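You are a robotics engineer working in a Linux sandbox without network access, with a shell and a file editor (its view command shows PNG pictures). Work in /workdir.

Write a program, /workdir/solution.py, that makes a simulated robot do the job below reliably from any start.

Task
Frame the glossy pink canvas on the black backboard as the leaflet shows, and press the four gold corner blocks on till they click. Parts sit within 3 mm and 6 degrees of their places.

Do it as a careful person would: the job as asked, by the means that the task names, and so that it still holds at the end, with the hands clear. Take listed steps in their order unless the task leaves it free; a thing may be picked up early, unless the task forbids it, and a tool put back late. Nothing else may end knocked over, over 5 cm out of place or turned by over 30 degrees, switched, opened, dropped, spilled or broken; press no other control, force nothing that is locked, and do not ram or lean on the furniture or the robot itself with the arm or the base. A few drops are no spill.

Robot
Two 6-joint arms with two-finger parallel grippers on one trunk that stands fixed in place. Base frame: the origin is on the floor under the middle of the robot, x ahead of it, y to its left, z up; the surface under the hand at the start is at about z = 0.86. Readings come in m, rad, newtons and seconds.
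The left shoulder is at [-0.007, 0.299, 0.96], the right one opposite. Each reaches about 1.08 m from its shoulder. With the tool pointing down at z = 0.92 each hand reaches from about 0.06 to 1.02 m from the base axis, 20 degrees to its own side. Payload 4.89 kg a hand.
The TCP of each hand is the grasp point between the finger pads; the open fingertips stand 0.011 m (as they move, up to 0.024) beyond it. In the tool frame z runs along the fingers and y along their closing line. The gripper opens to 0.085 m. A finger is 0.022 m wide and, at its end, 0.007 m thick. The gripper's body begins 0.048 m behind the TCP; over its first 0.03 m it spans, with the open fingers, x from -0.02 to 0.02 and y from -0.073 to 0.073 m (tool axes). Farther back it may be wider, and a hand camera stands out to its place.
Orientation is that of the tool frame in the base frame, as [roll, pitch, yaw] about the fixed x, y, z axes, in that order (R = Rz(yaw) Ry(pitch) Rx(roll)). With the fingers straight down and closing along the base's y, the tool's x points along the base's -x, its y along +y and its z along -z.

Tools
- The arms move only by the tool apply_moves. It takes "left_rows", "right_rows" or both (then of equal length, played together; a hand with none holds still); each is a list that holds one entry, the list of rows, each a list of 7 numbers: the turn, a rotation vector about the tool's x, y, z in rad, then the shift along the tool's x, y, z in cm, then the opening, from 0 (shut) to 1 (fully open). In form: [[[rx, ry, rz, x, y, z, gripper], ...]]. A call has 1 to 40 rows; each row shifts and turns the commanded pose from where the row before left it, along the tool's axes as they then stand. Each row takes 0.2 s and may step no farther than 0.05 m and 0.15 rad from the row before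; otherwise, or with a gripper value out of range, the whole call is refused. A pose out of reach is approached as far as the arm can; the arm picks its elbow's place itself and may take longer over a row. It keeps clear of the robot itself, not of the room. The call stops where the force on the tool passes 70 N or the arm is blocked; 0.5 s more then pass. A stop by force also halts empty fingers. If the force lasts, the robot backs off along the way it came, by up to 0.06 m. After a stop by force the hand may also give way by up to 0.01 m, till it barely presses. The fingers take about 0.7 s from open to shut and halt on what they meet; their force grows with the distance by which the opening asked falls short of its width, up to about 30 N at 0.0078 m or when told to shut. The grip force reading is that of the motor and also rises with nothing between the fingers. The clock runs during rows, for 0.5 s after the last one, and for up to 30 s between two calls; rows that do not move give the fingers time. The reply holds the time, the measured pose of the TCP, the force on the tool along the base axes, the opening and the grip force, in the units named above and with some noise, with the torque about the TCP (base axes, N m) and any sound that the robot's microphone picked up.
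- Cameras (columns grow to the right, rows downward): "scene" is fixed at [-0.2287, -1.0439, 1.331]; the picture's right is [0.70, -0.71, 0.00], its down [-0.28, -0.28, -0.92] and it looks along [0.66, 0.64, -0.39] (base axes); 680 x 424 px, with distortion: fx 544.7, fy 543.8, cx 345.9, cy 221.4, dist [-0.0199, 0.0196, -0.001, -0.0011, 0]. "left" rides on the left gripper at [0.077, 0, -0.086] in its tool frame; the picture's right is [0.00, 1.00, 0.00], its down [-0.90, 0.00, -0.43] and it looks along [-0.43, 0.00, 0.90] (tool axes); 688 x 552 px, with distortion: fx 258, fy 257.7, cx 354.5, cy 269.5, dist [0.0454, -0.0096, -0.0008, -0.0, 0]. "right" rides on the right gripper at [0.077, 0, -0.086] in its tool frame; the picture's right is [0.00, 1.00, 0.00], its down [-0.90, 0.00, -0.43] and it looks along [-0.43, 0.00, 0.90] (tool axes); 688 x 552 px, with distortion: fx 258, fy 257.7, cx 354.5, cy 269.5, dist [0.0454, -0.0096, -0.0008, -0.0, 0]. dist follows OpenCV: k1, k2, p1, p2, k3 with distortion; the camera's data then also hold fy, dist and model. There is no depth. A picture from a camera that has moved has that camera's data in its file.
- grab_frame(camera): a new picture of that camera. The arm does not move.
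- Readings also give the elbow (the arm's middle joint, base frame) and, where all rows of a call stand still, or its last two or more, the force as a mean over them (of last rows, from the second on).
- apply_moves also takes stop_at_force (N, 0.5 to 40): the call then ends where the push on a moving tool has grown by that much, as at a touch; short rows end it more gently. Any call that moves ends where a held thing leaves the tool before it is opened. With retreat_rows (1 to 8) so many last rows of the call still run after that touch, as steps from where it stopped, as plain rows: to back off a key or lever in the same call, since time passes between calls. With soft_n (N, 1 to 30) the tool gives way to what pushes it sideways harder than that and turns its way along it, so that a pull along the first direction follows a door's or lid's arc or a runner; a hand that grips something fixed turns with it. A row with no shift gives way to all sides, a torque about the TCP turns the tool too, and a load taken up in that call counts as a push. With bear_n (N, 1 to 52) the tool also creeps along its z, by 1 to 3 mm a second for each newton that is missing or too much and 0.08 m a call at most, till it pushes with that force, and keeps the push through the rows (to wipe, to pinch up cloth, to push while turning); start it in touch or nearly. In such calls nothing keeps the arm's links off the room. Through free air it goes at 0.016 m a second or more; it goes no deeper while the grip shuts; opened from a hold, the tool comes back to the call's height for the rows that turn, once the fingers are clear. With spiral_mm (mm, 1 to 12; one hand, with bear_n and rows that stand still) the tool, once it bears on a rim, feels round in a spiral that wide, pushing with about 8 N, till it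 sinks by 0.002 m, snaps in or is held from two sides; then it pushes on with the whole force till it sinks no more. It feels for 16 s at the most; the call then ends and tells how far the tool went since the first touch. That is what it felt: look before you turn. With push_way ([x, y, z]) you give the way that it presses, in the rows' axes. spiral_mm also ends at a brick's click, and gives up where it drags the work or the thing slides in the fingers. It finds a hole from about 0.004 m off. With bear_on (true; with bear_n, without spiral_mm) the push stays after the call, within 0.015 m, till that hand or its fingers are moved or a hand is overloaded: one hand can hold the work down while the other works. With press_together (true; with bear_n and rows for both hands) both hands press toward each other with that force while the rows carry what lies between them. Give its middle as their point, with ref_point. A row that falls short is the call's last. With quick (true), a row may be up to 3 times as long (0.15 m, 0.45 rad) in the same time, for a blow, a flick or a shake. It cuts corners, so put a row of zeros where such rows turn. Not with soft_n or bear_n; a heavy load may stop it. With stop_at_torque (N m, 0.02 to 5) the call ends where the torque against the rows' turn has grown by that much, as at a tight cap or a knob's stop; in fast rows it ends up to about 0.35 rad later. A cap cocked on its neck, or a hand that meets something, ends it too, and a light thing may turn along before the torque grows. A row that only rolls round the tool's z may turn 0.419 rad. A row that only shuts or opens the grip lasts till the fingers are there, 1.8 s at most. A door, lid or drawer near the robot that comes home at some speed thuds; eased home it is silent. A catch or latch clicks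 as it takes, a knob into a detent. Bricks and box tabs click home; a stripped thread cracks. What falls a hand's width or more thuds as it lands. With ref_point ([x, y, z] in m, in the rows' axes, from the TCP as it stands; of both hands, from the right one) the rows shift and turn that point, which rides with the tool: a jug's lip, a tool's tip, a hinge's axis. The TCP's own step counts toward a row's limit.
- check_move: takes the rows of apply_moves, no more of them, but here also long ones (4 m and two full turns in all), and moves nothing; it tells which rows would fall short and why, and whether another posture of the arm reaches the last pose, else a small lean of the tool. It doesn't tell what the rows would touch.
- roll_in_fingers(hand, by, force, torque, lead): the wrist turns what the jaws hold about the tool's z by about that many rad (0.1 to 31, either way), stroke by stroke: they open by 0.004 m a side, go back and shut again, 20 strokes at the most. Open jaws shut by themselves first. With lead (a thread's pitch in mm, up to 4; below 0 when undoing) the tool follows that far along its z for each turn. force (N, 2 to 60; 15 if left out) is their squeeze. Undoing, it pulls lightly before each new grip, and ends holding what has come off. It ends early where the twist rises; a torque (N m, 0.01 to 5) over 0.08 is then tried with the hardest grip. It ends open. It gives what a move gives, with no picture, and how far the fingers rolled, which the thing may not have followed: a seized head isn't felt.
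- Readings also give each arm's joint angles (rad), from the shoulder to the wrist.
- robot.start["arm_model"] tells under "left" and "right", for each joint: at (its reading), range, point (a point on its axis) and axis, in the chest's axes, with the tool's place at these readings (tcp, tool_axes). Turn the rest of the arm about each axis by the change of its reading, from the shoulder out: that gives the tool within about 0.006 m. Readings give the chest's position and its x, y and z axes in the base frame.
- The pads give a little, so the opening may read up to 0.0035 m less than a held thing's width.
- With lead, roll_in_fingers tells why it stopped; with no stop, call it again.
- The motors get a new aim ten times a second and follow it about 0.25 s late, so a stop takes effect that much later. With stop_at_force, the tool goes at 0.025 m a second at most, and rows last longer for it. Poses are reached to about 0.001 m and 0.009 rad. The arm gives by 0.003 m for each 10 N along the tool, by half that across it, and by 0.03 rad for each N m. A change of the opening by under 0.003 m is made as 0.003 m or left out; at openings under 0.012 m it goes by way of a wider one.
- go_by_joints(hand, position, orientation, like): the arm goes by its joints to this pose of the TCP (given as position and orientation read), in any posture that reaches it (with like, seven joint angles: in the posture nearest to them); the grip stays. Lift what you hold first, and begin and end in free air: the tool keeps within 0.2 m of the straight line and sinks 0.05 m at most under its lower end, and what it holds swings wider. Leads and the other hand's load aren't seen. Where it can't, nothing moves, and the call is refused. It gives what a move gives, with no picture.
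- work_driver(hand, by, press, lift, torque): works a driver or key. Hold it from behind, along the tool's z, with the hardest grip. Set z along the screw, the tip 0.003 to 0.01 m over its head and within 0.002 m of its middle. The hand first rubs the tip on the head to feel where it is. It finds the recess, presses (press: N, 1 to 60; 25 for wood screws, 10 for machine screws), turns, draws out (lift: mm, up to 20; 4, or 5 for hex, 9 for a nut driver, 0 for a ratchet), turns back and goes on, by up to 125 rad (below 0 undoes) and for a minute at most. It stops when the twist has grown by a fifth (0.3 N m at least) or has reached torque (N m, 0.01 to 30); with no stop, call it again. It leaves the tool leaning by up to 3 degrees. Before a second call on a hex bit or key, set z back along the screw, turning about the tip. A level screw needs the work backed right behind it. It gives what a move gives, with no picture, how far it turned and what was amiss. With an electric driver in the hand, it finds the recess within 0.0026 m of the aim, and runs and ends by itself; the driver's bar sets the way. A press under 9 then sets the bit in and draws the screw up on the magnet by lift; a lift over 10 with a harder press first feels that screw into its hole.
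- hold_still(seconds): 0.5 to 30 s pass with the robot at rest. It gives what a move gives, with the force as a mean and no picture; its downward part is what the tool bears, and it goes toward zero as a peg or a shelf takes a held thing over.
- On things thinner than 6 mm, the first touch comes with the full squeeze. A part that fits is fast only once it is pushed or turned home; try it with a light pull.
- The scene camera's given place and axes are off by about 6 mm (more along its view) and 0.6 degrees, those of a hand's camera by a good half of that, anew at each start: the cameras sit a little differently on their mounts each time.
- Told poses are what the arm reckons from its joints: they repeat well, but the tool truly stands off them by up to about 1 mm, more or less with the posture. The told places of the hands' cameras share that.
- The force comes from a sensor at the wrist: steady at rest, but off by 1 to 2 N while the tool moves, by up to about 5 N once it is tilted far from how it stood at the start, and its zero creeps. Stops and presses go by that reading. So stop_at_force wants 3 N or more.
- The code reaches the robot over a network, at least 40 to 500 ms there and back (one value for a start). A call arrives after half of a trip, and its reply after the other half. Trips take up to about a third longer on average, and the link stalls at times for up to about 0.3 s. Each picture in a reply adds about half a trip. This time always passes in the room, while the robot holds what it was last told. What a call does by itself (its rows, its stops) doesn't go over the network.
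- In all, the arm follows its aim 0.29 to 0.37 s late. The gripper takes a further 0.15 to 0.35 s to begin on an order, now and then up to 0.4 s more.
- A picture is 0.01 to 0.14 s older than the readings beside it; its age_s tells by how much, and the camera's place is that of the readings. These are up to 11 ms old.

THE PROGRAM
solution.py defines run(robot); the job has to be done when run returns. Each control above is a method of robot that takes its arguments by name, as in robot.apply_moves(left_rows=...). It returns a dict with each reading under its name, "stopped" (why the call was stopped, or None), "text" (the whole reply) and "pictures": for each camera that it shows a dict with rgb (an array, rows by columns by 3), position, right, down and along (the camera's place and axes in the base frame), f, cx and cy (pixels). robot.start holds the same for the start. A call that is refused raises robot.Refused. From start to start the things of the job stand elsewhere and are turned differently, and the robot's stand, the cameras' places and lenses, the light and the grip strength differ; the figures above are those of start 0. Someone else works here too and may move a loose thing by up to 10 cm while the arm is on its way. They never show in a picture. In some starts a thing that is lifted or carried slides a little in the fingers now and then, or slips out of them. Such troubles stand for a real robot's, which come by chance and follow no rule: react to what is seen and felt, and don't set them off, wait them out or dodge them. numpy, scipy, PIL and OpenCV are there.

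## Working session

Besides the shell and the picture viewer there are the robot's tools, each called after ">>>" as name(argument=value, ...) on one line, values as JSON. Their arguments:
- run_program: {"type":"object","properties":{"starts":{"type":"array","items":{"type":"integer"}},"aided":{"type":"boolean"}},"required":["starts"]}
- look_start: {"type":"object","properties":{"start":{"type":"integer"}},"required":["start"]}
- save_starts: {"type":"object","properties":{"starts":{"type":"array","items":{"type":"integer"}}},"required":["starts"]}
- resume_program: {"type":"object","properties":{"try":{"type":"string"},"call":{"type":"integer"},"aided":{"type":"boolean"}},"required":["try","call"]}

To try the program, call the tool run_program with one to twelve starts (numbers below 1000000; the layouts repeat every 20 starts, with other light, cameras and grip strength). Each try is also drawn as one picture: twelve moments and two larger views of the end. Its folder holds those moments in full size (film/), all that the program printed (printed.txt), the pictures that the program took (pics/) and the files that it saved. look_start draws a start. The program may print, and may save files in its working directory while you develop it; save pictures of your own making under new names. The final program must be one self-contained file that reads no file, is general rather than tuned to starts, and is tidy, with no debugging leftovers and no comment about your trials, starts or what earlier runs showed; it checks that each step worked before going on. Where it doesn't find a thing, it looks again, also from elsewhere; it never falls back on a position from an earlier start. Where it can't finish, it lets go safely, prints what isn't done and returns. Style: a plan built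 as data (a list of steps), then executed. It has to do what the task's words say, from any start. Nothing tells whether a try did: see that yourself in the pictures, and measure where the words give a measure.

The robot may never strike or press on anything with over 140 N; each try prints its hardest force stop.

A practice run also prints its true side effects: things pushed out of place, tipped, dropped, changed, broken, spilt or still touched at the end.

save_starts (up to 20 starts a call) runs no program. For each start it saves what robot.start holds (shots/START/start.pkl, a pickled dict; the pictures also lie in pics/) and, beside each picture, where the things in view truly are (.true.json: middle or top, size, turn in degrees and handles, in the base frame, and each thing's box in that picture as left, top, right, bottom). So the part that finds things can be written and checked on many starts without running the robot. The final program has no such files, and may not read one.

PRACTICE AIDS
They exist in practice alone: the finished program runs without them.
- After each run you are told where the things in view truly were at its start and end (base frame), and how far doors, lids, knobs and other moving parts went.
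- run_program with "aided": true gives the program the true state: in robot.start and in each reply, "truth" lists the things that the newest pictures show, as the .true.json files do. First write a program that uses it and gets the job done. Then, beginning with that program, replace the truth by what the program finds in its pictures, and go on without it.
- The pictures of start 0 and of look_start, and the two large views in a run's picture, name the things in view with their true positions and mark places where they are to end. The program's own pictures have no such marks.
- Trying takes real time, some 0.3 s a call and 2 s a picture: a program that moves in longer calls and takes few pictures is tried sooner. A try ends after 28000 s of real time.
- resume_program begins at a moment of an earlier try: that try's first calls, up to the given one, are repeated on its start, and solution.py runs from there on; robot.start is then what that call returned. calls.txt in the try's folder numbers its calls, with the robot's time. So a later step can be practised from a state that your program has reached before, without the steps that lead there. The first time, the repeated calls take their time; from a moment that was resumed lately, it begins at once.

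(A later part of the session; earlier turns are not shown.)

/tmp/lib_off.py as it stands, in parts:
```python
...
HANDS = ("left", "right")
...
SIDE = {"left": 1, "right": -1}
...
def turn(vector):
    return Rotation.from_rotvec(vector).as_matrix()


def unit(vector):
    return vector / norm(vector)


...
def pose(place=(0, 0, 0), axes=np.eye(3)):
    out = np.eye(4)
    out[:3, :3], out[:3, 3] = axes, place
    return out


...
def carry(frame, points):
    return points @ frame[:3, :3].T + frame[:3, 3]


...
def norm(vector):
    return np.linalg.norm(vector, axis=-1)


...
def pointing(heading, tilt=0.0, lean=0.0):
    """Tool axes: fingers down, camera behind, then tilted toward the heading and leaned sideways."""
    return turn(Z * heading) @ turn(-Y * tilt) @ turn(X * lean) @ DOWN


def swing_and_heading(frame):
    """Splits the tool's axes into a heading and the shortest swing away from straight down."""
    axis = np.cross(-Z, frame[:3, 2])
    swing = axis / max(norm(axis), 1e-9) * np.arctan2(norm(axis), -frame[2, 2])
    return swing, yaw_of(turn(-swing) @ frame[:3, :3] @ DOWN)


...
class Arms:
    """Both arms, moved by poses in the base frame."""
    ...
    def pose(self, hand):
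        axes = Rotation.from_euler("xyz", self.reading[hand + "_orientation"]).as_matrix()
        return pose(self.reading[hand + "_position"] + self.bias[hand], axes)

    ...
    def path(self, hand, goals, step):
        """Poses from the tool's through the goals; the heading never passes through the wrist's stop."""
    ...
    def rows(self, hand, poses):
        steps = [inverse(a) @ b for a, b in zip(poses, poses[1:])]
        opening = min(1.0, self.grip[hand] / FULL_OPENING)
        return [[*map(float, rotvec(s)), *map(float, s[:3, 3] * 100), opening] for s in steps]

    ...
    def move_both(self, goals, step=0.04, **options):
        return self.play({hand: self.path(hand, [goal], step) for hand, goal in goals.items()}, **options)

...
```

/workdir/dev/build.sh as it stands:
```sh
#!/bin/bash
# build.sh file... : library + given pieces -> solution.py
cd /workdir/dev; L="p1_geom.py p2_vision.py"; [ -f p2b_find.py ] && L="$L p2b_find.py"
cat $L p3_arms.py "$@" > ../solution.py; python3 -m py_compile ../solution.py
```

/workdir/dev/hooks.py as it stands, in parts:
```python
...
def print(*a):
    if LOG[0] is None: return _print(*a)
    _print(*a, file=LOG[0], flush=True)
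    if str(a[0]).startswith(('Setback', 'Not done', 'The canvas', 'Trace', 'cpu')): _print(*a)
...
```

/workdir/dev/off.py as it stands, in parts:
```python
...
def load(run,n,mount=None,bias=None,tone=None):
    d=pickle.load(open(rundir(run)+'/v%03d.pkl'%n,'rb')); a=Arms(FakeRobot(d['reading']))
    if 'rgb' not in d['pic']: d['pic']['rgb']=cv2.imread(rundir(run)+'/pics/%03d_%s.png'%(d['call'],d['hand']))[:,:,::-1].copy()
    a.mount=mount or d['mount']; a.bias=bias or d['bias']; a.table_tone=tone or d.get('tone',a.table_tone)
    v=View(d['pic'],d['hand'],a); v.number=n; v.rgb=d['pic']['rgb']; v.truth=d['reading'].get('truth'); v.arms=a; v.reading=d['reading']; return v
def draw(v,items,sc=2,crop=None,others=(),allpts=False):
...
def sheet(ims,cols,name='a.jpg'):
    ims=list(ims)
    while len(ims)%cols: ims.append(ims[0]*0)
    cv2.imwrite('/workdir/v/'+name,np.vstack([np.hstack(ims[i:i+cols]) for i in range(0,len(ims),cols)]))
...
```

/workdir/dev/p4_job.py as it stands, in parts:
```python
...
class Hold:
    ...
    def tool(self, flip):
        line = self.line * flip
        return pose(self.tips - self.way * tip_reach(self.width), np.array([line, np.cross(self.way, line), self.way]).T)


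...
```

```bash
cd /workdir/dev; cat hooks.py hooks2.py off.py lg.sh; ls ../runs | tail -30
```

```text
# ---- dev hooks
import pickle, time
np.set_printoptions(precision=4, suppress=True, linewidth=170)
TRUTH = []
CALLS = [0]
_print, LOG = print, [None]
def print(*a):
    if LOG[0] is None: return _print(*a)
    _print(*a, file=LOG[0], flush=True)
    if str(a[0]).startswith(('Setback', 'Not done', 'The canvas', 'Trace', 'cpu')): _print(*a)
_look, _play = Arms.look, Arms.play
COUNT = [0]
VERBOSE = [True]
def look(self, hand):
    v = _look(self, hand); COUNT[0] += 1; v.number = COUNT[0]
    if self.reading.get('truth'): TRUTH[:] = self.reading['truth']
    pic = {k: x for k, x in self.reading['pictures'][hand].items() if k != 'rgb'}
    pickle.dump(dict(pic=pic, hand=hand, call=CALLS[0], reading={k: x for k, x in self.reading.items() if k != 'pictures'}, mount={h: m.copy() for h, m in self.mount.items()}, bias={h: m.copy() for h, m in self.bias.items()}, tone={h: m.copy() for h, m in self.table_tone.items()}), open('v%03d.pkl' % COUNT[0], 'wb'))
    if VERBOSE[0]: print('   look', COUNT[0], hand, 'call', CALLS[0])
    return v
def play(self, paths, rest=0, **o):
    s = _play(self, paths, rest, **o); r = self.reading
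    extra = [l[:17] if l.startswith('stopped in row') and 'as was asked' in l else l for l in r['text'].split('\n') if not l.startswith(('left_', 'right_', 'chest', 'clock')) and 'joints allow' not in l]
    if VERBOSE[0]:
        print('   t%.0f c%d' % (r['clock'], CALLS[0]), *['%s %s e%s F%s op %.1f' % (h[0], np.round(self.pose(h)[:3, 3] * 1000, 1), np.round((self.pose(h) - p[-1])[:3, 3] * 1000, 1), r[h + '_wrist_force'], r[h + '_opening'] * 1000) for h, p in paths.items()], *o.keys(), *extra)
    return s
Arms.look, Arms.play = look, play
def fmt(T):
    return '%s rpy%s' % (np.round(T[:3, 3] * 1000, 1), np.round(Rotation.from_matrix(T[:3, :3]).as_euler('xyz', degrees=True), 1))
def true_poses(things, name):
    out = []
    for t in things:
        if t['name'] != name: continue
        c, yaw = np.array(t['centre']), np.radians(t['yaw'])
        if name == 'corner block':
            out.append(pose(c, turn(Z * (yaw + np.pi)) @ turn(Y * np.radians(t['tilt']))) @ pose((0, 0, -0.0285)))
        else:
            out.append(flat(c[0], c[1], c[2] - t['size'][2] / 2, yaw))
    return out


# ---- dev hooks 2
import traceback, sys
NAMES = {id(BOARD): 'frame backboard', id(CANVAS): 'glossy pink canvas', id(BAR): 'frame bar', id(BLOCK): 'corner block', id(HOLDER): 'corner block holder', id(STAND): 'painting block'}
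MID = {id(BOARD): .016, id(CANVAS): .009, id(BAR): .023, id(BLOCK): .0285, id(HOLDER): .01, id(STAND): .015}
def versus(shape, frame):
    c = carry(frame, Z * MID.get(id(shape), .009))
    ts = [t for t in TRUTH if t['name'] == NAMES.get(id(shape), 'glossy pink canvas')]
    if not ts: return ''
    t = min(ts, key=lambda t: norm(c - t['centre']))
    return 'err %s T %s %s' % (np.round((c - t['centre']) * 1000, 1), t['yaw'], t.get('tilt'))
_locate, _fit = locate, fit
DEPTH = [0]
def locate(views, parts, frame, pivot, doubt, others=(), wide=None):
    DEPTH[0] += 1; t = time.process_time()
    m = _locate(views, parts, frame, pivot, doubt, others, wide); DEPTH[0] -= 1; out, share = m[:2]
    print('  L', sys._getframe(1).f_code.co_name, NAMES.get(id(parts[0][0])), [v.number for v in views], '%.2f n%d' % m[1:], fmt(out), 'moved %.1f %.1f' % (gap(frame, out) * 1000, np.degrees(norm(rotvec(inverse(frame) @ out)))), versus(parts[0][0], out))
    return m
def fit(views, parts, start, *a, **k):
    m = _fit(views, parts, start, *a, **k); out, share = m[:2]
    if not DEPTH[0]: print('  F', sys._getframe(1).f_code.co_name, NAMES.get(id(parts[0][0])), [v.number for v in views], '%.2f n%d' % m[1:], fmt(out), versus(parts[0][0], out))
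    return m
def traced(name):
    f = getattr(Job, name)
    def g(self, *a, **k):
        t = time.process_time()
        print('>>', name, *[x if isinstance(x, (str, int)) else fmt(x.pose) if isinstance(x, (Part, Seat)) else '' for x in a], 't%.0f' % self.arms.reading['clock'], 'call', CALLS[0])
        r = f(self, *a, **k)
        if name == 'survey':
            for p in self.loose: print('   loose', p.kind.name, fmt(p.pose), versus(p.kind.shape, p.pose))
            pickle.dump(dict(board=self.board, loose=[(p.kind.name, p.pose) for p in self.loose], standing=np.packbits(self.clutter.standing), shape=self.clutter.standing.shape), open('survey%03d.pkl' % COUNT[0], 'wb'))
        if name in ('best_grip',): print('   grip cost %.1f' % r[0], fmt(r[1]), r[2].tips, r[3], '%.1fs' % (time.process_time() - t))
        if name in ('sits',): print('   sits', r)
        return r
    g.__name__ = name
    setattr(Job, name, g); return f, g
SWAP = dict(traced(n) for n in dir(Job) if n in ('survey', 'calibrate', 'lay_canvas', 'pick', 'best_grip', 'hand_over', 'insert', 'sits', 'set_part', 'inspect', 'put_down', 'free_hands', 'press', 'take_up'))
PLAN[:] = [Step(w, SWAP.get(s, s), a) for w, s, a in PLAN]
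class Counting:
    def __init__(s, r): s.r = r
    def __getattr__(s, k):
        v = getattr(s.r, k)
        if k in ('apply_moves', 'grab_frame', 'hold_still', 'go_by_joints', 'check_move'):
            def f(*a, **kw):
                CALLS[0] += 1; return v(*a, **kw)
            return f
        return v
_run = run
def run(robot):
    t = time.process_time(); LOG[0] = open('log.txt', 'w')
    try: _run(Counting(robot))
    except Exception: print(traceback.format_exc())
    print('cpu %.0f' % (time.process_time() - t), 'calls', CALLS[0], 'looks', COUNT[0])
import os,sys,glob,json,resource
src=''.join(open('/workdir/dev/'+f).read() for f in ('p1_geom.py','p2_vision.py','p2b_find.py','p3_arms.py','hooks.py','p4_job.py',*globals().get('EXTRA',())))
open('/tmp/lib_off.py','w').write(src)
exec(compile(src,'/tmp/lib_off.py','exec'))
class FakeRobot:
    def __init__(s,r): s.start=r
def rundir(run): return sorted(glob.glob(f'/workdir/runs/{run}')+glob.glob(f'/workdir/runs/{run}_*'))[0]
def load(run,n,mount=None,bias=None,tone=None):
    d=pickle.load(open(rundir(run)+'/v%03d.pkl'%n,'rb')); a=Arms(FakeRobot(d['reading']))
    if 'rgb' not in d['pic']: d['pic']['rgb']=cv2.imread(rundir(run)+'/pics/%03d_%s.png'%(d['call'],d['hand']))[:,:,::-1].copy()
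    a.mount=mount or d['mount']; a.bias=bias or d['bias']; a.table_tone=tone or d.get('tone',a.table_tone)
    v=View(d['pic'],d['hand'],a); v.number=n; v.rgb=d['pic']['rgb']; v.truth=d['reading'].get('truth'); v.arms=a; v.reading=d['reading']; return v
def draw(v,items,sc=2,crop=None,others=(),allpts=False):
    im=cv2.resize(v.rgb[:,:,::-1],None,fx=sc,fy=sc,interpolation=cv2.INTER_CUBIC)
    cols=[(255,0,0),(0,0,255),(0,255,0),(255,0,255),(255,255,0)]
    for k,(s,T) in enumerate(items):
        px=v.project(carry(T,s.points)) if allpts else v.edges(s,T,[*others,*[it for j,it in enumerate(items) if j!=k]])[1]
        for u in px: cv2.circle(im,tuple(int(a) for a in((u+.5)*sc)),1,cols[k%5],-1)
    if crop is not None:
        if len(crop)==3:
            c=v.project(np.array(crop[0])); x0=int(np.clip(c[0]-crop[1]//2,0,688-crop[1])); y0=int(np.clip(c[1]-crop[2]//2,0,552-crop[2])); crop=(x0,y0,x0+crop[1],y0+crop[2])
        im=im[int(crop[1]*sc):int(crop[3]*sc),int(crop[0]*sc):int(crop[2]*sc)]
    return im
def sheet(ims,cols,name='a.jpg'):
    ims=list(ims)
    while len(ims)%cols: ims.append(ims[0]*0)
    cv2.imwrite('/workdir/v/'+name,np.vstack([np.hstack(ims[i:i+cols]) for i in range(0,len(ims),cols)]))
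def truth_of(views):
    out=[]
    for v in views:
        for t in v.truth or []:
            if not any(u['name']==t['name'] and norm(np.array(u['centre'])-t['centre'])<.004 for u in out): out.append(t)
    return out
def loadrun(run,ns=range(1,19),last=25):
    l=load(run,last); vs=[load(run,n,l.arms.mount,l.arms.bias,l.arms.table_tone) for n in ns]
    if not l.arms.table_tone['left'].any():
        for h in HANDS: learn_table_tone([v for v in vs if v.hand==h])
    return vs
def mem(): return resource.getrusage(resource.RUSAGE_SELF).ru_maxrss//1024
def P(x,y,z,r,p,yw): return pose(np.array([x,y,z])/1000,Rotation.from_euler('xyz',[r,p,yw],degrees=True).as_matrix())
#!/bin/bash
# lg.sh run [level]: digest of a log
d=$(ls -d /workdir/runs/$1 /workdir/runs/$1_* 2>/dev/null| head -1); f=$d/log.txt
case ${2:-1} in
 0) grep -E "^(>> (survey|put)|Setback|Not done|The canvas|Trace|cpu|  File|[A-Za-z]*Error)" $f;;
 1) grep -vE "^   look|^  L find |^  F find_board|best_grip|grip cost|genexpr|^   t[0-9]" $f;;
 2) grep -vE "^   look|^  L find |^  F find_board|best_grip|grip cost|genexpr" $f;;
esac | sed 's/frame backboard/board/; s/corner block/block/; s/frame bar/bar/; s/glossy pink //; s/stop_at_force/saf/; s/  */ /g; s/\[ /[/g; s/ \]/]/g'
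002_start0
003_start0
004_start0
005_start0
006_start0
007_start0
008_start0
009_start11
009_start13
009_start17
009_start3
009_start6
009_start8
010_start0
011_start0
012_start1
012_start2
012_start4
012_start5
012_start6
012_start7
012_start8
012_start9
```

```bash
cd /workdir; python3 -c "
import pickle,numpy as np
np.set_printoptions(precision=4,suppress=True)
for s in (0,5,12):
    d=pickle.load(open(f'shots/{s}/start.pkl','rb'))
    if s==0:
        print(d.keys())
        for h in ('left','right'):
            print(h, d['arm_model'][h])
    print(s, d['chest position'], d['chest axes'], d['left_position'], d['right_position'], d['arm_model']['left']['joints'][1] if 'joints' in d['arm_model']['left'] else '')
"; for s in 2 4 5 6 8; do echo == $s; dev/lg.sh 012_start$s 0 | cut -c1-260; done
```

```text
dict_keys(['stopped', 'text', 'clock', 'left_position', 'left_orientation', 'left_wrist_force', 'left_torque', 'left_opening', 'left_grip_force', 'left_joint angles', 'left_elbow', 'right_position', 'right_orientation', 'right_wrist_force', 'right_torque', 'right_opening', 'right_grip_force', 'right_joint angles', 'right_elbow', 'chest position', 'chest axes', 'pictures', 'arm_model'])
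left {'at': [0.50423, 0.12898, 0.0, 1.38474, 1.51407, 1.56975, 0.50527], 'range': [[-2.96706, 2.96706], [-1.65806, 1.95477], [0.0, 0.0], [0.03491, 2.86234], [-1.15192, 4.76475], [-2.96706, 2.96706], [-3.05433, 3.05433]], 'point': [[0.06, 0.42, 0.0], [-0.0067, 0.2992, 0.0], [-0.0067, 0.2992, 0.0], [0.1045, 0.3875, 0.4215], [0.4472, 0.1984, 0.4438], [0.3858, 0.0872, 0.4438], [0.4734, 0.0388, 0.3439]], 'axis': [[0.0, 0.0, -1.0], [0.4831, 0.8756, 0.0], [0.0, 0.0, 0.0], [0.4831, 0.8756, 0.0], [-0.4831, -0.8756, 0.0], [0.8756, -0.4831, 0.0004], [0.0001, 0.0011, 1.0]], 'slides': [False, False, False, False, False, False, False], 'tcp': [0.4733, 0.0386, 0.2018], 'tool_axes': [[-1.0, -0.0012, 0.0001], [-0.0012, 1.0, -0.0011], [-0.0001, -0.0011, -1.0]]}
right {'at': [-0.40614, -0.24208, 0.0, 1.75894, 1.51547, 1.5701, -0.40631], 'range': [[-2.96706, 2.96706], [-1.65806, 1.95477], [0.0, 0.0], [0.03491, 2.86234], [-1.15192, 4.76475], [-2.96706, 2.96706], [-3.05433, 3.05433]], 'point': [[0.06, -0.42, 0.0], [0.1145, -0.2932, 0.0], [0.1145, -0.2932, 0.0], [-0.0309, -0.3733, 0.4126], [0.3287, -0.5279, 0.4337], [0.3789, -0.4113, 0.4337], [0.4707, -0.4507, 0.3336]], 'axis': [[0.0, 0.0, 1.0], [0.395, 0.9187, 0.0], [0.0, 0.0, 0.0], [0.395, 0.9187, 0.0], [-0.395, -0.9187, 0.0], [-0.9187, 0.395, 0.0014], [-0.001, 0.0011, -1.0]], 'slides': [False, False, False, False, False, False, False], 'tcp': [0.4705, -0.4505, 0.1915], 'tool_axes': [[-1.0, -0.0003, 0.001], [-0.0003, 1.0, 0.0011], [-0.001, 0.0011, -1.0]]}
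0 [-0.0, -0.0001, 0.9603] [[1.0, 0.0004, 0.0], [-0.0004, 1.0, 0.0], [0.0, 0.0, 1.0]] [0.4732, 0.0388, 1.1617] [0.4708, -0.4504, 1.1516] 
5 [-0.0, -0.0, 0.96] [[1.0, 0.0004, 0.0], [-0.0004, 1.0, 0.0], [0.0, 0.0, 1.0]] [0.5383, 0.2989, 1.1167] [0.5234, -0.2008, 1.1143] 
12 [0.0, 0.0001, 0.9599] [[1.0, 0.0, 0.0], [0.0, 1.0, 0.0], [0.0, 0.0, 1.0]] [0.5508, 0.101, 1.1246] [0.4903, -0.2719, 1.1922] 
== 2
>> survey t5 call 2
Setback while trying to set the near right block: the left hand does not reach its place.
>> survey t320 call 166
Setback while trying to set the near right block: the left hand does not reach its place.
>> survey t376 call 196
Setback while trying to set the near right block: the left hand does not reach its place.
>> survey t429 call 226
Setback while trying to set the near right block: the left hand does not reach its place.
Not done: set the near right block; press the near right block; set the far right block; press the far right block; set the far left block; press the far left block; set the near left block; press the near left block; check the frame
cpu 96 calls 256 looks 121
== 4
>> survey t5 call 2
Setback while trying to set the right bar: the right hand does not reach its place.
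>> survey t303 call 143
Setback while trying to set the right bar: the right hand does not reach its place.
>> survey t360 call 173
Setback while trying to set the right bar: the right hand does not reach its place.
>> survey t417 call 203
Setback while trying to set the right bar: the right hand does not reach its place.
Not done: set the right bar; set the near right block; press the near right block; set the far right block; press the far right block; set the far left block; press the far left block; set the near left block; press the near left block; check the frame
cpu 93 calls 233 looks 112
== 5
>> survey t5 call 2
Setback while trying to set the near right block: the backboard is not where it was.
>> put_down right t377 call 200
Setback while trying to clear the hands: the right hand does not reach its place.
Setback while trying to clear the hands: the right hand does not reach its place.
Setback while trying to clear the hands: the right hand does not reach its place.
Setback while trying to clear the hands: the right hand does not reach its place.
Setback while trying to take the hands away: the right hand does not reach its place.
Not done: clear the hands; find the parts; lay the canvas on the riser; set the left bar; set the far bar; set the near bar; set the right bar; set the near right block; press the near right block; set the far right block; press the far right block; set the fa
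cpu 72 calls 213 looks 79
== 6
>> survey t5 call 2
Setback while trying to set the far right block: the left hand does not reach its place.
>> survey t451 call 204
Setback while trying to set the far right block: the left hand does not reach its place.
>> survey t507 call 234
Setback while trying to set the far right block: the left hand does not reach its place.
>> survey t564 call 264
Setback while trying to set the far right block: the left hand does not reach its place.
Not done: set the far right block; press the far right block; set the far left block; press the far left block; set the near left block; press the near left block; check the frame
cpu 114 calls 294 looks 131
== 8
>> survey t5 call 2
Setback while trying to set the near left block: the fingers did not close on the block.
>> survey t685 call 320
Setback while trying to set the near left block: the fingers did not close on the block.
>> survey t753 call 358
Setback while trying to set the near left block: the fingers did not close on the block.
>> survey t825 call 396
Setback while trying to set the near left block: the fingers did not close on the block.
Not done: set the near left block; press the near left block; check the frame
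cpu 152 calls 434 looks 175
```

```bash
cd /workdir; dev/lg.sh 012_start8 2 | awk '/>> set_part/{n++} n>=8' | head -60 | cut -c1-220; cat > /tmp/a.py <<'E'
exec(open('/workdir/dev/off.py').read())
ims=[]
for n in (114,115):
    v=load('012_start8',n)
    t=[t for t in v.truth if t['name']=='corner block']
    t=min(t,key=lambda t:norm(np.array(t['centre'])-(.515,.342,.88))); print(t)
    ims.append(draw(v,[],3,crop=(t['centre'],240,200)))
sheet(ims,2)
E
python3 /tmp/a.py
```

```text
>> set_part [-91. 91. 8.5] rpy[0. 0. 0.] t658 call 309
>> pick [540.7 332. 875.3] rpy[-37.3 86.5 119.8] t658 call 309
 t663 c310 r [362.8 -419.4 1181.] e[2.8 0.6 1.] F[0.2, 0.9, 1.0] op 0.0
 t666 c311 l [508.8 363.4 986.9] e[0.2 -0.6 1.1] F[0.2, 0.4, 0.9] op 36.1
 L sight block [114] 0.74 n127 [540.5 332.3 874.6] rpy[-48.4 86.5 109.9] moved 0.8 1.3 err [-1. 0.8 -2.3] T 102.0 90
 t668 c313 l [511.7 354.9 935.5] e[0.2 0.7 -0.4] F[0.1, 0.5, 0.9] op 36.1
 L sight block [115] 0.73 n124 [541.9 331.3 873.2] rpy[-93.8 88.4 65.3] moved 2.2 2.7 err [0.3 -0.6 -4.9] T 102.0 90
 t670 c315 l [513.6 351.2 925.6] e[-0.2 0.3 -0.5] F[0.0, 0.2, 0.3] op 36.1
 t673 c316 l [516.9 344.9 896.7] e[0.4 -0.1 -0.1] F[-0.4, -0.5, 2.3] op 36.4 saf
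 t678 c317 l [516.1 345.9 897.2] e[-0.8 1. 0.5] F[0.0, 0.1, 3.4] op 25.2
 t680 c318 l [516.1 345.5 896.1] e[0. -0.4 -1.1] F[0.2, -0.1, 1.0] op 35.3
Setback while trying to set the near left block: the fingers did not close on the block.
>> free_hands t680 call 318
 t682 c319 l [511.7 354.8 945.] e[0.1 -0.6 0.1] F[0.1, 0.1, 0.4] op 35.3
 t685 c320 l [361. 418.9 1181.] e[1. -1.1 1.] F[0.5, 0.5, 0.4] op 35.3
>> survey t685 call 320
 t688 c321 l [469.9 90. 1249.8] e[-0.1 -0. -0.2] F[0.6, 0.5, 0.7] op 35.3 r [469.9 -510.8 1249.4] e[-0.1 -0.8 -0.6] F[-0.4, 0.9, 0.4] op 0.0
 t690 c324 l [469.7 300.4 1249.] e[-0.3 0.4 -1.] F[0.3, 0.3, 0.4] op 35.3 r [470.7 -299.2 1250.6] e[0.7 0.8 0.6] F[-0.5, 0.3, 0.8] op 0.0
 t693 c327 l [470.4 510.1 1249.6] e[0.4 0.1 -0.4] F[0.6, 0.7, 0.6] op 35.3 r [469.3 -90.1 1250.] e[-0.7 -0.1 -0.] F[-0.3, 0.4, 0.6] op 0.0
 t696 c330 l [610.8 509.4 1229.3] e[0.8 -0.6 -0.7] F[0.7, 0.6, 0.2] op 35.3 r [610.3 -90. 1229.8] e[0.3 0. -0.2] F[-0.1, 0.5, 0.8] op 0.0
 t699 c333 l [609.4 300.3 1230.2] e[-0.6 0.3 0.2] F[0.9, 0.8, 0.6] op 35.3 r [609.9 -299.9 1230.3] e[-0.1 0.1 0.3] F[-0.2, 0.8, 0.8] op 0.0
 t702 c336 l [610.4 89.9 1230.9] e[0.4 -0.1 0.9] F[0.5, 0.7, 0.6] op 35.3 r [610.5 -510.8 1231.] e[0.5 -0.8 1.] F[-0.7, 0.9, 0.9] op 0.0
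 t704 c339 l [749.2 90. 1179.1] e[-0.8 -0. -0.9] F[0.6, 0.1, 0.9] op 35.3 r [749.8 -509.5 1178.9] e[-0.2 0.5 -1.1] F[-0.6, 0.0, 1.3] op 0.0
 t707 c342 l [750.5 300.4 1180.1] e[0.5 0.4 0.1] F[0.7, 0.1, 0.3] op 35.3 r [750.9 -298.6 1180.9] e[0.9 1.4 0.9] F[-0.2, 0.2, 0.2] op 0.0
 t710 c345 l [750.8 508.8 1180.5] e[0.8 -1.2 0.5] F[0.2, 0.7, 0.4] op 35.3 r [749.4 -91.3 1178.9] e[-0.6 -1.3 -1.1] F[-0.4, -0.3, 0.6] op 0.0
 t715 c348 l [360.6 418.5 1179.2] e[0.6 -1.5 -0.8] F[0.2, 0.3, 0.1] op 35.3 r [361.7 -421.5 1179.6] e[1.7 -1.5 -0.4] F[0.1, 0.1, 0.6] op 0.0
 loose block [542.8 335.7 875.5] rpy[-40.6 87.2 118.1] err [0.3 1. -1.4] T 143.0 90
 loose holder [518.7 247.8 859.6] rpy[-0. -0. 88.] 
 loose painting block [377.3 230.6 858.9] rpy[-0. -0.2 86.2] 
>> lay_canvas t715 call 348
>> set_part [0. 91. 8.5] rpy[0. 0. 0.] t715 call 348
>> set_part [91. 0. 8.5] rpy[0. 0. 90.] t715 call 348
>> set_part [-91. 0. 8.5] rpy[0. 0. -90.] t715 call 348
>> set_part [0. -91. 8.5] rpy[0. 0. 0.] t715 call 348
>> set_part [-91. -91. 8.5] rpy[0. 0. 0.] t715 call 348
>> press [-91. -91. 8.5] rpy[0. 0. 0.] t715 call 348
>> set_part [91. -91. 8.5] rpy[0. 0. 0.] t715 call 348
>> press [91. -91. 8.5] rpy[0. 0. 0.] t715 call 348
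>> set_part [91. 91. 8.5] rpy[0. 0. 0.] t715 call 348
>> press [91. 91. 8.5] rpy[0. 0. 0.] t715 call 348
>> set_part [-91. 91. 8.5] rpy[0. 0. 0.] t715 call 348
>> pick [542.8 335.7 875.5] rpy[-40.6 87.2 118.1] t715 call 348
 t735 c349 l [502.9 350.6 987.7] e[0.5 -1. 0.9] F[0.5, 0.5, 1.0] op 35.3
 L sight block [134] 0.70 n108 [542.2 335.5 873.8] rpy[-20.2 87.2 139.] moved 1.8 1.1 err [-0.4 0.6 -2.9] T 143.0 90
 t737 c351 l [510. 348.2 935.9] e[0.3 0.3 -0.1] F[0.3, -0.2, 0.6] op 35.3
 L sight block [135] 0.74 n108 [542.3 334.9 874.2] rpy[-1.4 88.3 157.] moved 0.8 1.5 err [-0.2 0.3 -2.9] T 143.0 90
 t738 c353 l [510.7 346.8 925.6] e[-0.6 -0.2 -0.6] F[0.4, 0.2, 1.0] op 35.3
 t741 c354 l [516.6 345. 897.2] e[1. -0.4 0.7] F[0.6, 0.3, 0.4] op 35.3 saf
 t747 c355 l [516.6 345.1 897.5] e[0. 0.1 0.3] F[1.0, 0.2, 3.2] op 25.2
 t748 c356 l [516.4 345.5 896.5] e[-0.2 0.4 -1.] F[0.8, 0.1, 0.7] op 34.7
Setback while trying to set the near left block: the fingers did not close on the block.
>> free_hands t748 call 356
 t750 c357 l [508.9 348.2 945.8] e[-0.2 -0.3 -0.1] F[0.8, 0.0, 0.5] op 34.7
 t753 c358 l [360.6 419.2 1180.7] e[0.6 -0.8 0.7] F[0.7, 0.5, 0.5] op 34.7
>> survey t753 call 358
 t756 c359 l [468.9 88.9 1248.2] e[-1.1 -1.1 -1.8] F[0.5, 0.9, 0.4] op 34.7 r [470.1 -509.9 1250.7] e[0.1 0.1 0.7] F[0.2, 0.0, 0.5] op 0.0
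 t760 c362 l [470.8 299.5 1248.7] e[0.8 -0.5 -1.3] F[0.2, 0.2, 1.1] op 34.7 r [469.6 -300.1 1250.4] e[-0.4 -0.1 0.4] F[-0.4, 0.2, 1.2] op 0.0
 t762 c365 l [470.2 510.8 1250.8] e[0.2 0.8 0.8] F[0.9, 0.2, 0.5] op 34.7 r [469.6 -89.2 1249.3] e[-0.4 0.8 -0.7] F[-0.4, -0.1, 0.6] op 0.0
 t765 c368 l [610.6 509.5 1228.7] e[0.6 -0.5 -1.3] F[0.8, 0.2, 0.6] op 34.7 r [611. -90.9 1230.2] e[1. -0.9 0.2] F[-0.4, 0.6, 0.4] op 0.0
 t769 c371 l [608.7 301. 1230.7] e[-1.3 1. 0.7] F[0.2, 0.8, 0.5] op 34.7 r [608.5 -299.7 1229.7] e[-1.5 0.3 -0.3] F[-0.1, 0.3, 0.6] op 0.0[ WARN:0@0.345] global loadsave.cpp:275 findDecoder imread_('/workdir/runs/012_start8/pics/312_left.png'): can't open/read file: check file path/integrity
Traceback (most recent call last):
  File "/tmp/a.py", line 4, in <module>
    v=load('012_start8',n)
  File "<string>", line 10, in load
TypeError: 'NoneType' object is not subscriptable
```

View /workdir/v/a.jpg

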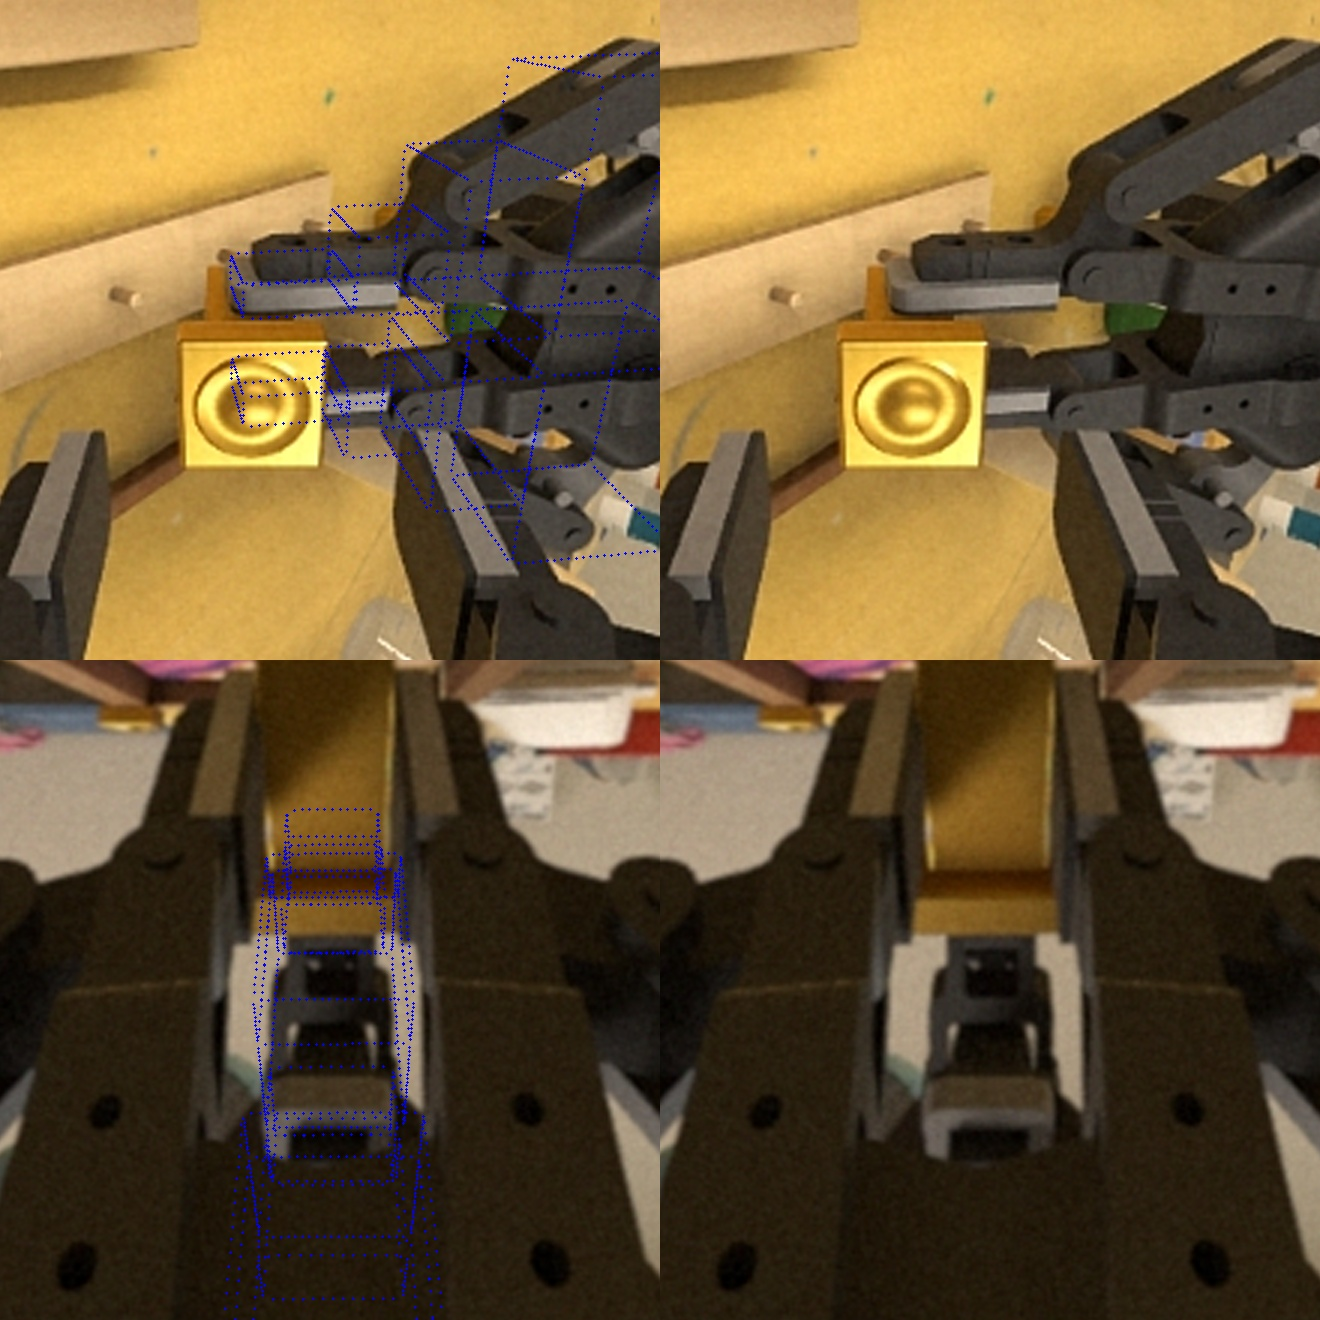

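```bash
cd /workdir; ls runs/012_start8/pics | grep png | wc -l; ls runs/012_start8/pics | grep png | tail -50 | tr '\n' ' '; ls runs/012_start8 | grep -v pkl; ls runs/012_start8/film; du -sh runs; df -h . | tail -1
```

```text
178
382_left.png 383_right.png 385_left.png 386_right.png 388_left.png 389_right.png 391_left.png 392_right.png 396_left.png 398_left.png 406_left.png 407_right.png 409_left.png 410_right.png 412_left.png 413_right.png 415_left.png 416_right.png 418_left.png 419_right.png 421_left.png 422_right.png 425_left.png 426_right.png 428_left.png 429_right.png 431_left.png 432_right.png 435_left.png 437_left.png 446_left.png 447_right.png 449_left.png 450_right.png 452_left.png 453_right.png 455_left.png 456_right.png 458_left.png 459_right.png 461_left.png 462_right.png 464_left.png 465_right.png 467_left.png 468_right.png 470_left.png 471_right.png 475_left.png 477_left.png calls.txt
film
film.png
log.txt
pics
printed.txt
solution.py
00_0s.png
01_23s.png
02_69s.png
03_111s.png
04_144s.png
05_205s.png
06_260s.png
07_376s.png
08_468s.png
09_581s.png
10_818s.png
11_898s.png
1.5G	runs
/dev/vda        252G  2.9G   79G   4% /
```

```bash
cd /workdir; head -5 runs/012_start8/calls.txt; sed -n 55,75p runs/012_start8/calls.txt | cut -c1-150; cut -d' ' -f2- runs/012_start8/calls.txt | awk '{print $1,$2,$3}' | sed 's/[0-9.]*//g' | sort | uniq -c
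```

```text
1 2.2 s apply_moves
2 5.1 s apply_moves
3 7.9 s apply_moves
4 8.1 s grab_frame
5 8.5 s grab_frame
55 120.5 s apply_moves
56 122.2 s apply_moves
57 125.2 s apply_moves
58 126.9 s apply_moves
59 131.3 s apply_moves
60 135.8 s apply_moves
61 140.3 s apply_moves
62 141.9 s apply_moves
63 143.6 s apply_moves
64 147.1 s apply_moves
65 147.3 s grab_frame
66 147.7 s grab_frame
67 150.4 s apply_moves
68 150.7 s grab_frame
69 151.0 s grab_frame
70 153.2 s apply_moves
71 154.2 s apply_moves
72 156.5 s apply_moves
73 156.8 s grab_frame
74 157.1 s grab_frame
75 162.7 s apply_moves
    259  s apply_moves
    175  s grab_frame
```

```bash
cd /workdir; ls runs/012_start8/pics | grep png | head -50 | tr '\n' ' '; sed -i "s|if 'rgb' not in d\['pic'\]: d\['pic'\]\['rgb'\]=cv2.imread(rundir(run)+'/pics/%03d_%s.png'%(d\['call'\],d\['hand'\]))|if 'rgb' not in d['pic']: d['pic']['rgb']=cv2.imread(sorted((f for f in glob.glob(rundir(run)+'/pics/*.png') if '/000_' not in f),key=lambda f:int(os.path.basename(f).split('_')[0]))[n-1])|" dev/off.py; python3 /tmp/a.py
```

```text
000_left.png 000_right.png 000_scene.png 005_left.png 006_right.png 009_left.png 010_right.png 012_left.png 013_right.png 016_left.png 017_right.png 019_left.png 020_right.png 023_left.png 024_right.png 026_left.png 027_right.png 030_left.png 031_right.png 033_left.png 034_right.png 040_left.png 043_left.png 045_left.png 051_right.png 053_right.png 056_right.png 062_left.png 064_right.png 083_left.png 084_right.png 086_left.png 087_right.png 092_left.png 093_right.png 097_right.png 099_right.png 105_right.png 107_right.png 111_right.png 113_right.png 116_right.png 119_right.png 121_right.png 123_right.png 129_right.png 132_right.png 135_right.png 137_right.png 140_right.png {'name': 'corner block', 'centre': [0.515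, 0.342, 0.878], 'size': [0.03, 0.03, 0.057], 'yaw': 102.0, 'tilt': 90, 'foot_top_z': [0.863, 0.893]}
{'name': 'corner block', 'centre': [0.515, 0.342, 0.878], 'size': [0.03, 0.03, 0.057], 'yaw': 102.0, 'tilt': 90, 'foot_top_z': [0.863, 0.893]}
```

View /workdir/v/a.jpg

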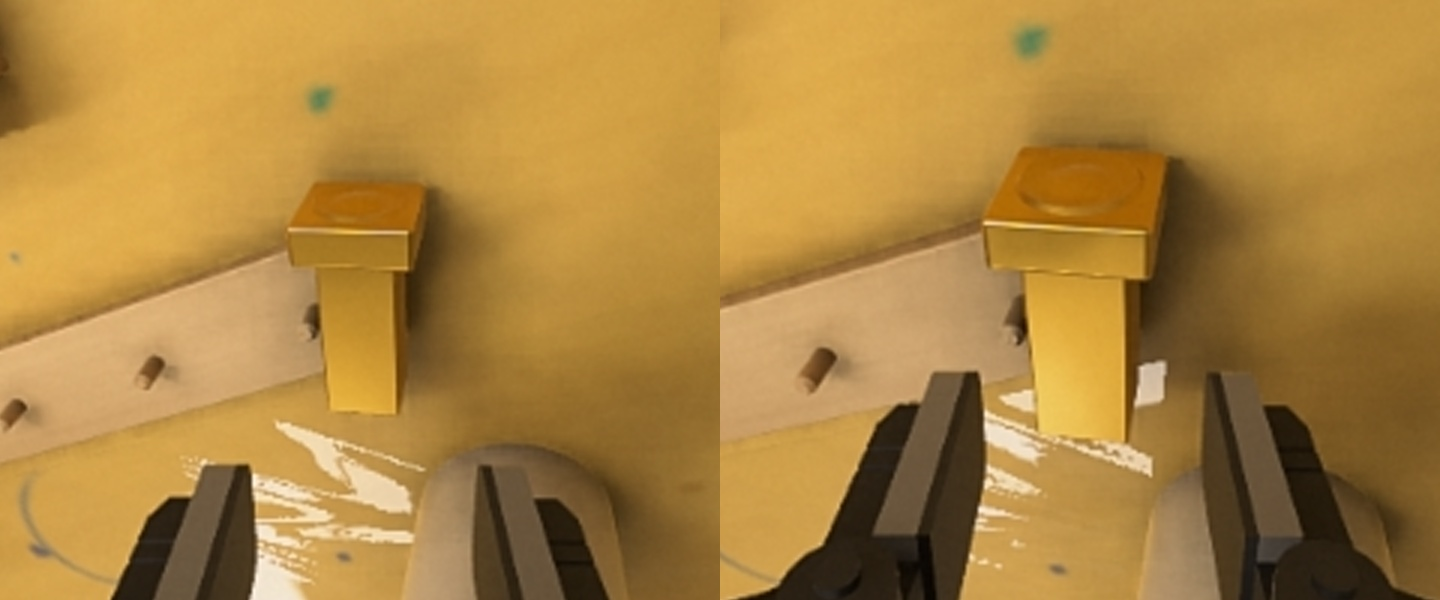

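```bash
cd /workdir/dev; cat > e9.py <<'E'
def run(robot):
    import pickle
    arms = Arms(robot); rng = np.random.default_rng(1); out = []
    arms.move_both({h: pose((0.36, s * 0.42, 1.18), pointing(0)) for h, s in SIDE.items()})
    for i in range(700):
        hand = HANDS[i % 2]
        if i < 350: p = (rng.uniform(.2, .45), SIDE[hand] * rng.uniform(0.05, .65), rng.uniform(.88, 1.15))
        else: p = (rng.uniform(.3, .9), SIDE[hand] * rng.uniform(-.35, .6), rng.uniform(.88, 1.2))
        goal = pose(p, pointing(rng.uniform(-3, 3), rng.uniform(-.8, .8), rng.uniform(-.5, .5)))
        poses = arms.path(hand, [goal], 0.04)
        poses = poses[:-1:3] + poses[-1:]
        try: r = robot.check_move(**{hand + '_rows': [arms.rows(hand, poses)]}); t = r['text']
        except robot.Refused as e: t = 'REF ' + str(e)
        out.append((hand, goal, len(poses) - 1, t))
        if i < 3: print(t)
    pickle.dump(out, open('probe.pkl', 'wb'))
E
./build.sh e9.py; dev=1
```

```text
(no output)
```

>>> run_program(starts=[0], aided=true)

```text
start 0: the program ran to its end; ended at 108 s after 701 calls; force stops 0; side effects: none; picture: runs/013_start0/film.png
truly, at the start (base frame, m): frame backboard middle [0.393, -0.162, 0.876], turned -90.0 degrees; glossy pink canvas middle [0.388, 0.034, 0.899], turned -89.0 degrees; frame bar middle [0.406, -0.305, 0.883], turned 0.0 degrees; frame bar middle [0.395, -0.351, 0.883], turned -3.0 degrees; frame bar middle [0.401, -0.39, 0.883], turned 0.0 degrees; frame bar middle [0.443, -0.447, 0.883], turned -12.0 degrees; corner block middle [0.555, 0.118, 0.877], turned -15.0 degrees; corner block middle [0.537, 0.275, 0.873], turned 98.0 degrees; corner block middle [0.342, 0.2, 0.873], turned -116.0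 degrees; corner block middle [0.654, -0.038, 0.873], turned -141.0 degrees; stir stick middle [0.598, 0.177, 0.937], turned -35.0 degrees; painting block middle [0.388, 0.034, 0.875], turned -89.0 degrees; corner block holder middle [0.517, 0.09, 0.87], turned -90.0 degrees; stir stick middle [0.604, 0.226, 0.937], turned -157.0 degrees; stir stick middle [0.643, 0.197, 0.937], turned 82.0 degrees; dust pick middle [0.605, 0.03, 0.865], turned 94.0 degrees
truly, at the end (base frame, m): frame backboard middle [0.393, -0.162, 0.876], turned -90.0 degrees; glossy pink canvas middle [0.388, 0.034, 0.899], turned -89.0 degrees; frame bar middle [0.406, -0.305, 0.883], turned 0.0 degrees; frame bar middle [0.395, -0.351, 0.883], turned -3.0 degrees; frame bar middle [0.401, -0.39, 0.883], turned 0.0 degrees; frame bar middle [0.443, -0.447, 0.883], turned -12.0 degrees; corner block middle [0.555, 0.118, 0.877], turned -15.0 degrees; corner block middle [0.537, 0.275, 0.873], turned 98.0 degrees; corner block middle [0.342, 0.2, 0.873], turned -116.0 degrees; corner block middle [0.654, -0.038, 0.873], turned -141.0 degrees; alcohol spray bottle trigger middle [0.62, 0.341, 1.04], turned to -0.0 degrees (shut 0.0, open 20.0); alcohol spray bottle middle [0.61, 0.37, 0.972], turned 110.0 degrees; framing leaflet middle [0.425, -0.73, 0.993], turned -105.0 degrees; stir stick middle [0.604, 0.226, 0.937], turned -157.0 degrees; stir stick middle [0.598, 0.177, 0.937], turned -35.0 degrees; stir stick middle [0.643, 0.197, 0.937], turned 82.0 degrees
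truly, parts that move: alcohol spray bottle trigger turns from 0 (shut) to 20 (open) degrees: -0 at the start, -0 to -0 on the way, -0 at the end
every row is in reach
every row is in reach
every row is in reach
```

```bash
cd /workdir; cat > /tmp/a.py <<'E'
exec(open('/workdir/dev/off.py').read())
out=pickle.load(open('/workdir/runs/013_start0/probe.pkl','rb'))
def geo(hand, tool):
    wrist = carry(tool, -Z * 0.242) - (0.06, SIDE[hand] * 0.42, 0.96)
    radius = norm(wrist[:2])
    bearing = np.arctan2(wrist[1], wrist[0]) + SIDE[hand] * np.arcsin(0.133 / max(radius, 0.133))
    across = turn(Z * bearing) @ Y
    p4=wrist + across * SIDE[hand] * 0.133 - unit(np.cross(tool[:3, 2], across)) * 0.1
    return radius, norm(p4), (swing_and_heading(tool)[1] - bearing), wrist[2], p4@(turn(Z*bearing)@X), bearing
import collections
c=collections.Counter(re.sub(r'[-0-9.]+','#',t)[:200] for h,g,n,t in out)
for k,v in c.most_common(12): print(v,k)
G=np.array([geo(h,g) for h,g,n,t in out]); ok=np.array([t.startswith('every') for h,g,n,t in out])
print('ok', ok.sum(), 'max span ok', np.sort(G[ok,1])[-5:], 'min radius ok', np.sort(G[ok,0])[:8], 'max roll', np.sort(abs(G[ok,2]))[-5:])
for i in np.flatnonzero(~ok):
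    if G[i,1]<.81 and abs(G[i,2])<2.8 and G[i,0]>.2: print(out[i][0],G[i].round(2),out[i][1][:3,3].round(2),out[i][2],out[i][3][:110].replace('\n',' '))
E
python3 /tmp/a.py | head -70
```

```text
537 every row is in reach
15 right hand would fall short: row # (row #: joint # at its end (# is at the shoulder); short by # m and # rad; no clear posture reaches the last pose from here; it does with the tool turned by [#, #, #
13 left hand would fall short: row #, # (row #: joint # at its end (# is at the shoulder); short by # m and # rad; no clear posture reaches the last pose from here)
10 left hand would fall short: row # (row #: joint # at its end (# is at the shoulder); short by # m and # rad; no clear posture reaches the last pose from here; it does with the tool turned by [#, #, #]
9 right hand would fall short: row #, # (row #: joint # at its end (# is at the shoulder); short by # m and # rad; another posture of the arm reaches the last pose)
8 left hand would fall short: row # (row #: the arm would meet the robot's body; short by # m and # rad; no clear posture reaches the last pose from here; it does with the tool turned by [#, #, #] rad a
8 left hand would fall short: row # (row #: joint # at its end (# is at the shoulder); short by # m and # rad; another posture of the arm reaches the last pose)
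8 right hand would fall short: row # (row #: the arm would meet the robot's body; short by # m and # rad; no clear posture reaches the last pose from here; it does with the tool turned by [#, #, #] rad 
8 right hand would fall short: row #, #, # (row #: joint # at its end (# is at the shoulder); short by # m and # rad; no clear posture reaches the last pose from here)
8 right hand would fall short: row #, # (row #: joint # at its end (# is at the shoulder); short by # m and # rad; no clear posture reaches the last pose from here)
7 right hand would fall short: row #, # (row #: the arm would meet the robot's body; short by # m and # rad; no clear posture reaches the last pose from here; it does with the tool turned by [#, #, #] r
7 left hand would fall short: row #, # (row #: joint # at its end (# is at the shoulder); short by # m and # rad; another posture of the arm reaches the last pose)
ok 537 max span ok [0.819  0.8195 0.8202 0.8206 0.8213] min radius ok [0.1443 0.1519 0.1714 0.1894 0.1901 0.1906 0.1928 0.1934] max roll [3.0114 3.0261 3.0267 3.0727 3.0868]
left [0.22 0.21 0.26 0.16 0.08 0.39] [0.23 0.27 0.91] 3 left hand would fall short: row 3 (row 3: the arm would meet the robot's body; short by 0.021 m and 0.052 rad;
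left [ 0.2   0.28 -0.17  0.23  0.06  0.94] [0.25 0.34 0.98] 3 left hand would fall short: row 3 (row 3: the arm would meet the robot's body; short by 0.039 m and 0.157 rad;
left [ 0.22  0.15  0.62  0.14  0.08 -0.42] [0.25 0.35 0.91] 3 left hand would fall short: row 3 (row 3: the arm would meet the robot's body; short by 0.015 m and 0.035 rad;
right [ 0.24  0.12 -1.29  0.1   0.12 -0.61] [ 0.31 -0.6   0.9 ] 6 right hand would fall short: row 6 (row 6: the arm would meet the robot's body; short by 0.035 m and 0.227 rad
right [ 0.23  0.13 -1.33  0.13  0.09  0.1 ] [ 0.31 -0.41  0.91] 4 right hand would fall short: row 4 (row 4: the arm would meet the robot's body; short by 0.023 m and 0.122 rad
right [ 0.22  0.14 -1.68  0.15  0.08  0.4 ] [ 0.28 -0.34  0.93] 5 right hand would fall short: row 5 (row 5: the arm would meet the robot's body; short by 0.016 m and 0.087 rad
right [ 0.22  0.28 -1.34  0.21  0.09 -0.86] [ 0.26 -0.33  0.97] 7 right hand would fall short: row 6, 7 (row 6: the arm would meet the robot's body; short by 0.031 m and 0.297 
left [ 0.22  0.3  -2.62  0.2   0.11  1.5 ] [0.22 0.41 1.  ] 4 left hand would fall short: row 3, 4 (row 3: the arm would meet the robot's body; short by 0.005 m and 0.035 r
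right [ 0.24  0.14 -1.83  0.13  0.11  0.33] [ 0.21 -0.07  0.91] 5 right hand would fall short: row 5 (row 5: the arm would meet the robot's body; short by 0.013 m and 0.052 rad
right [ 0.2   0.26  1.43  0.24  0.05 -0.67] [ 0.25 -0.36  0.97] 3 right hand would fall short: row 3 (row 3: the arm would meet the robot's body; short by 0.025 m and 0.087 rad
left [ 0.21  0.24 -1.86  0.19  0.07  0.92] [0.29 0.33 0.95] 4 left hand would fall short: row 4 (row 4: the arm would meet the robot's body; short by 0.025 m and 0.105 rad;
left [ 0.82  0.77  1.52  0.3   0.71 -0.99] [ 0.36 -0.34  1.02] 7 left hand would fall short: row 7 (row 7: the arm would meet the other arm; short by 0.024 m and 0.017 rad; no
```

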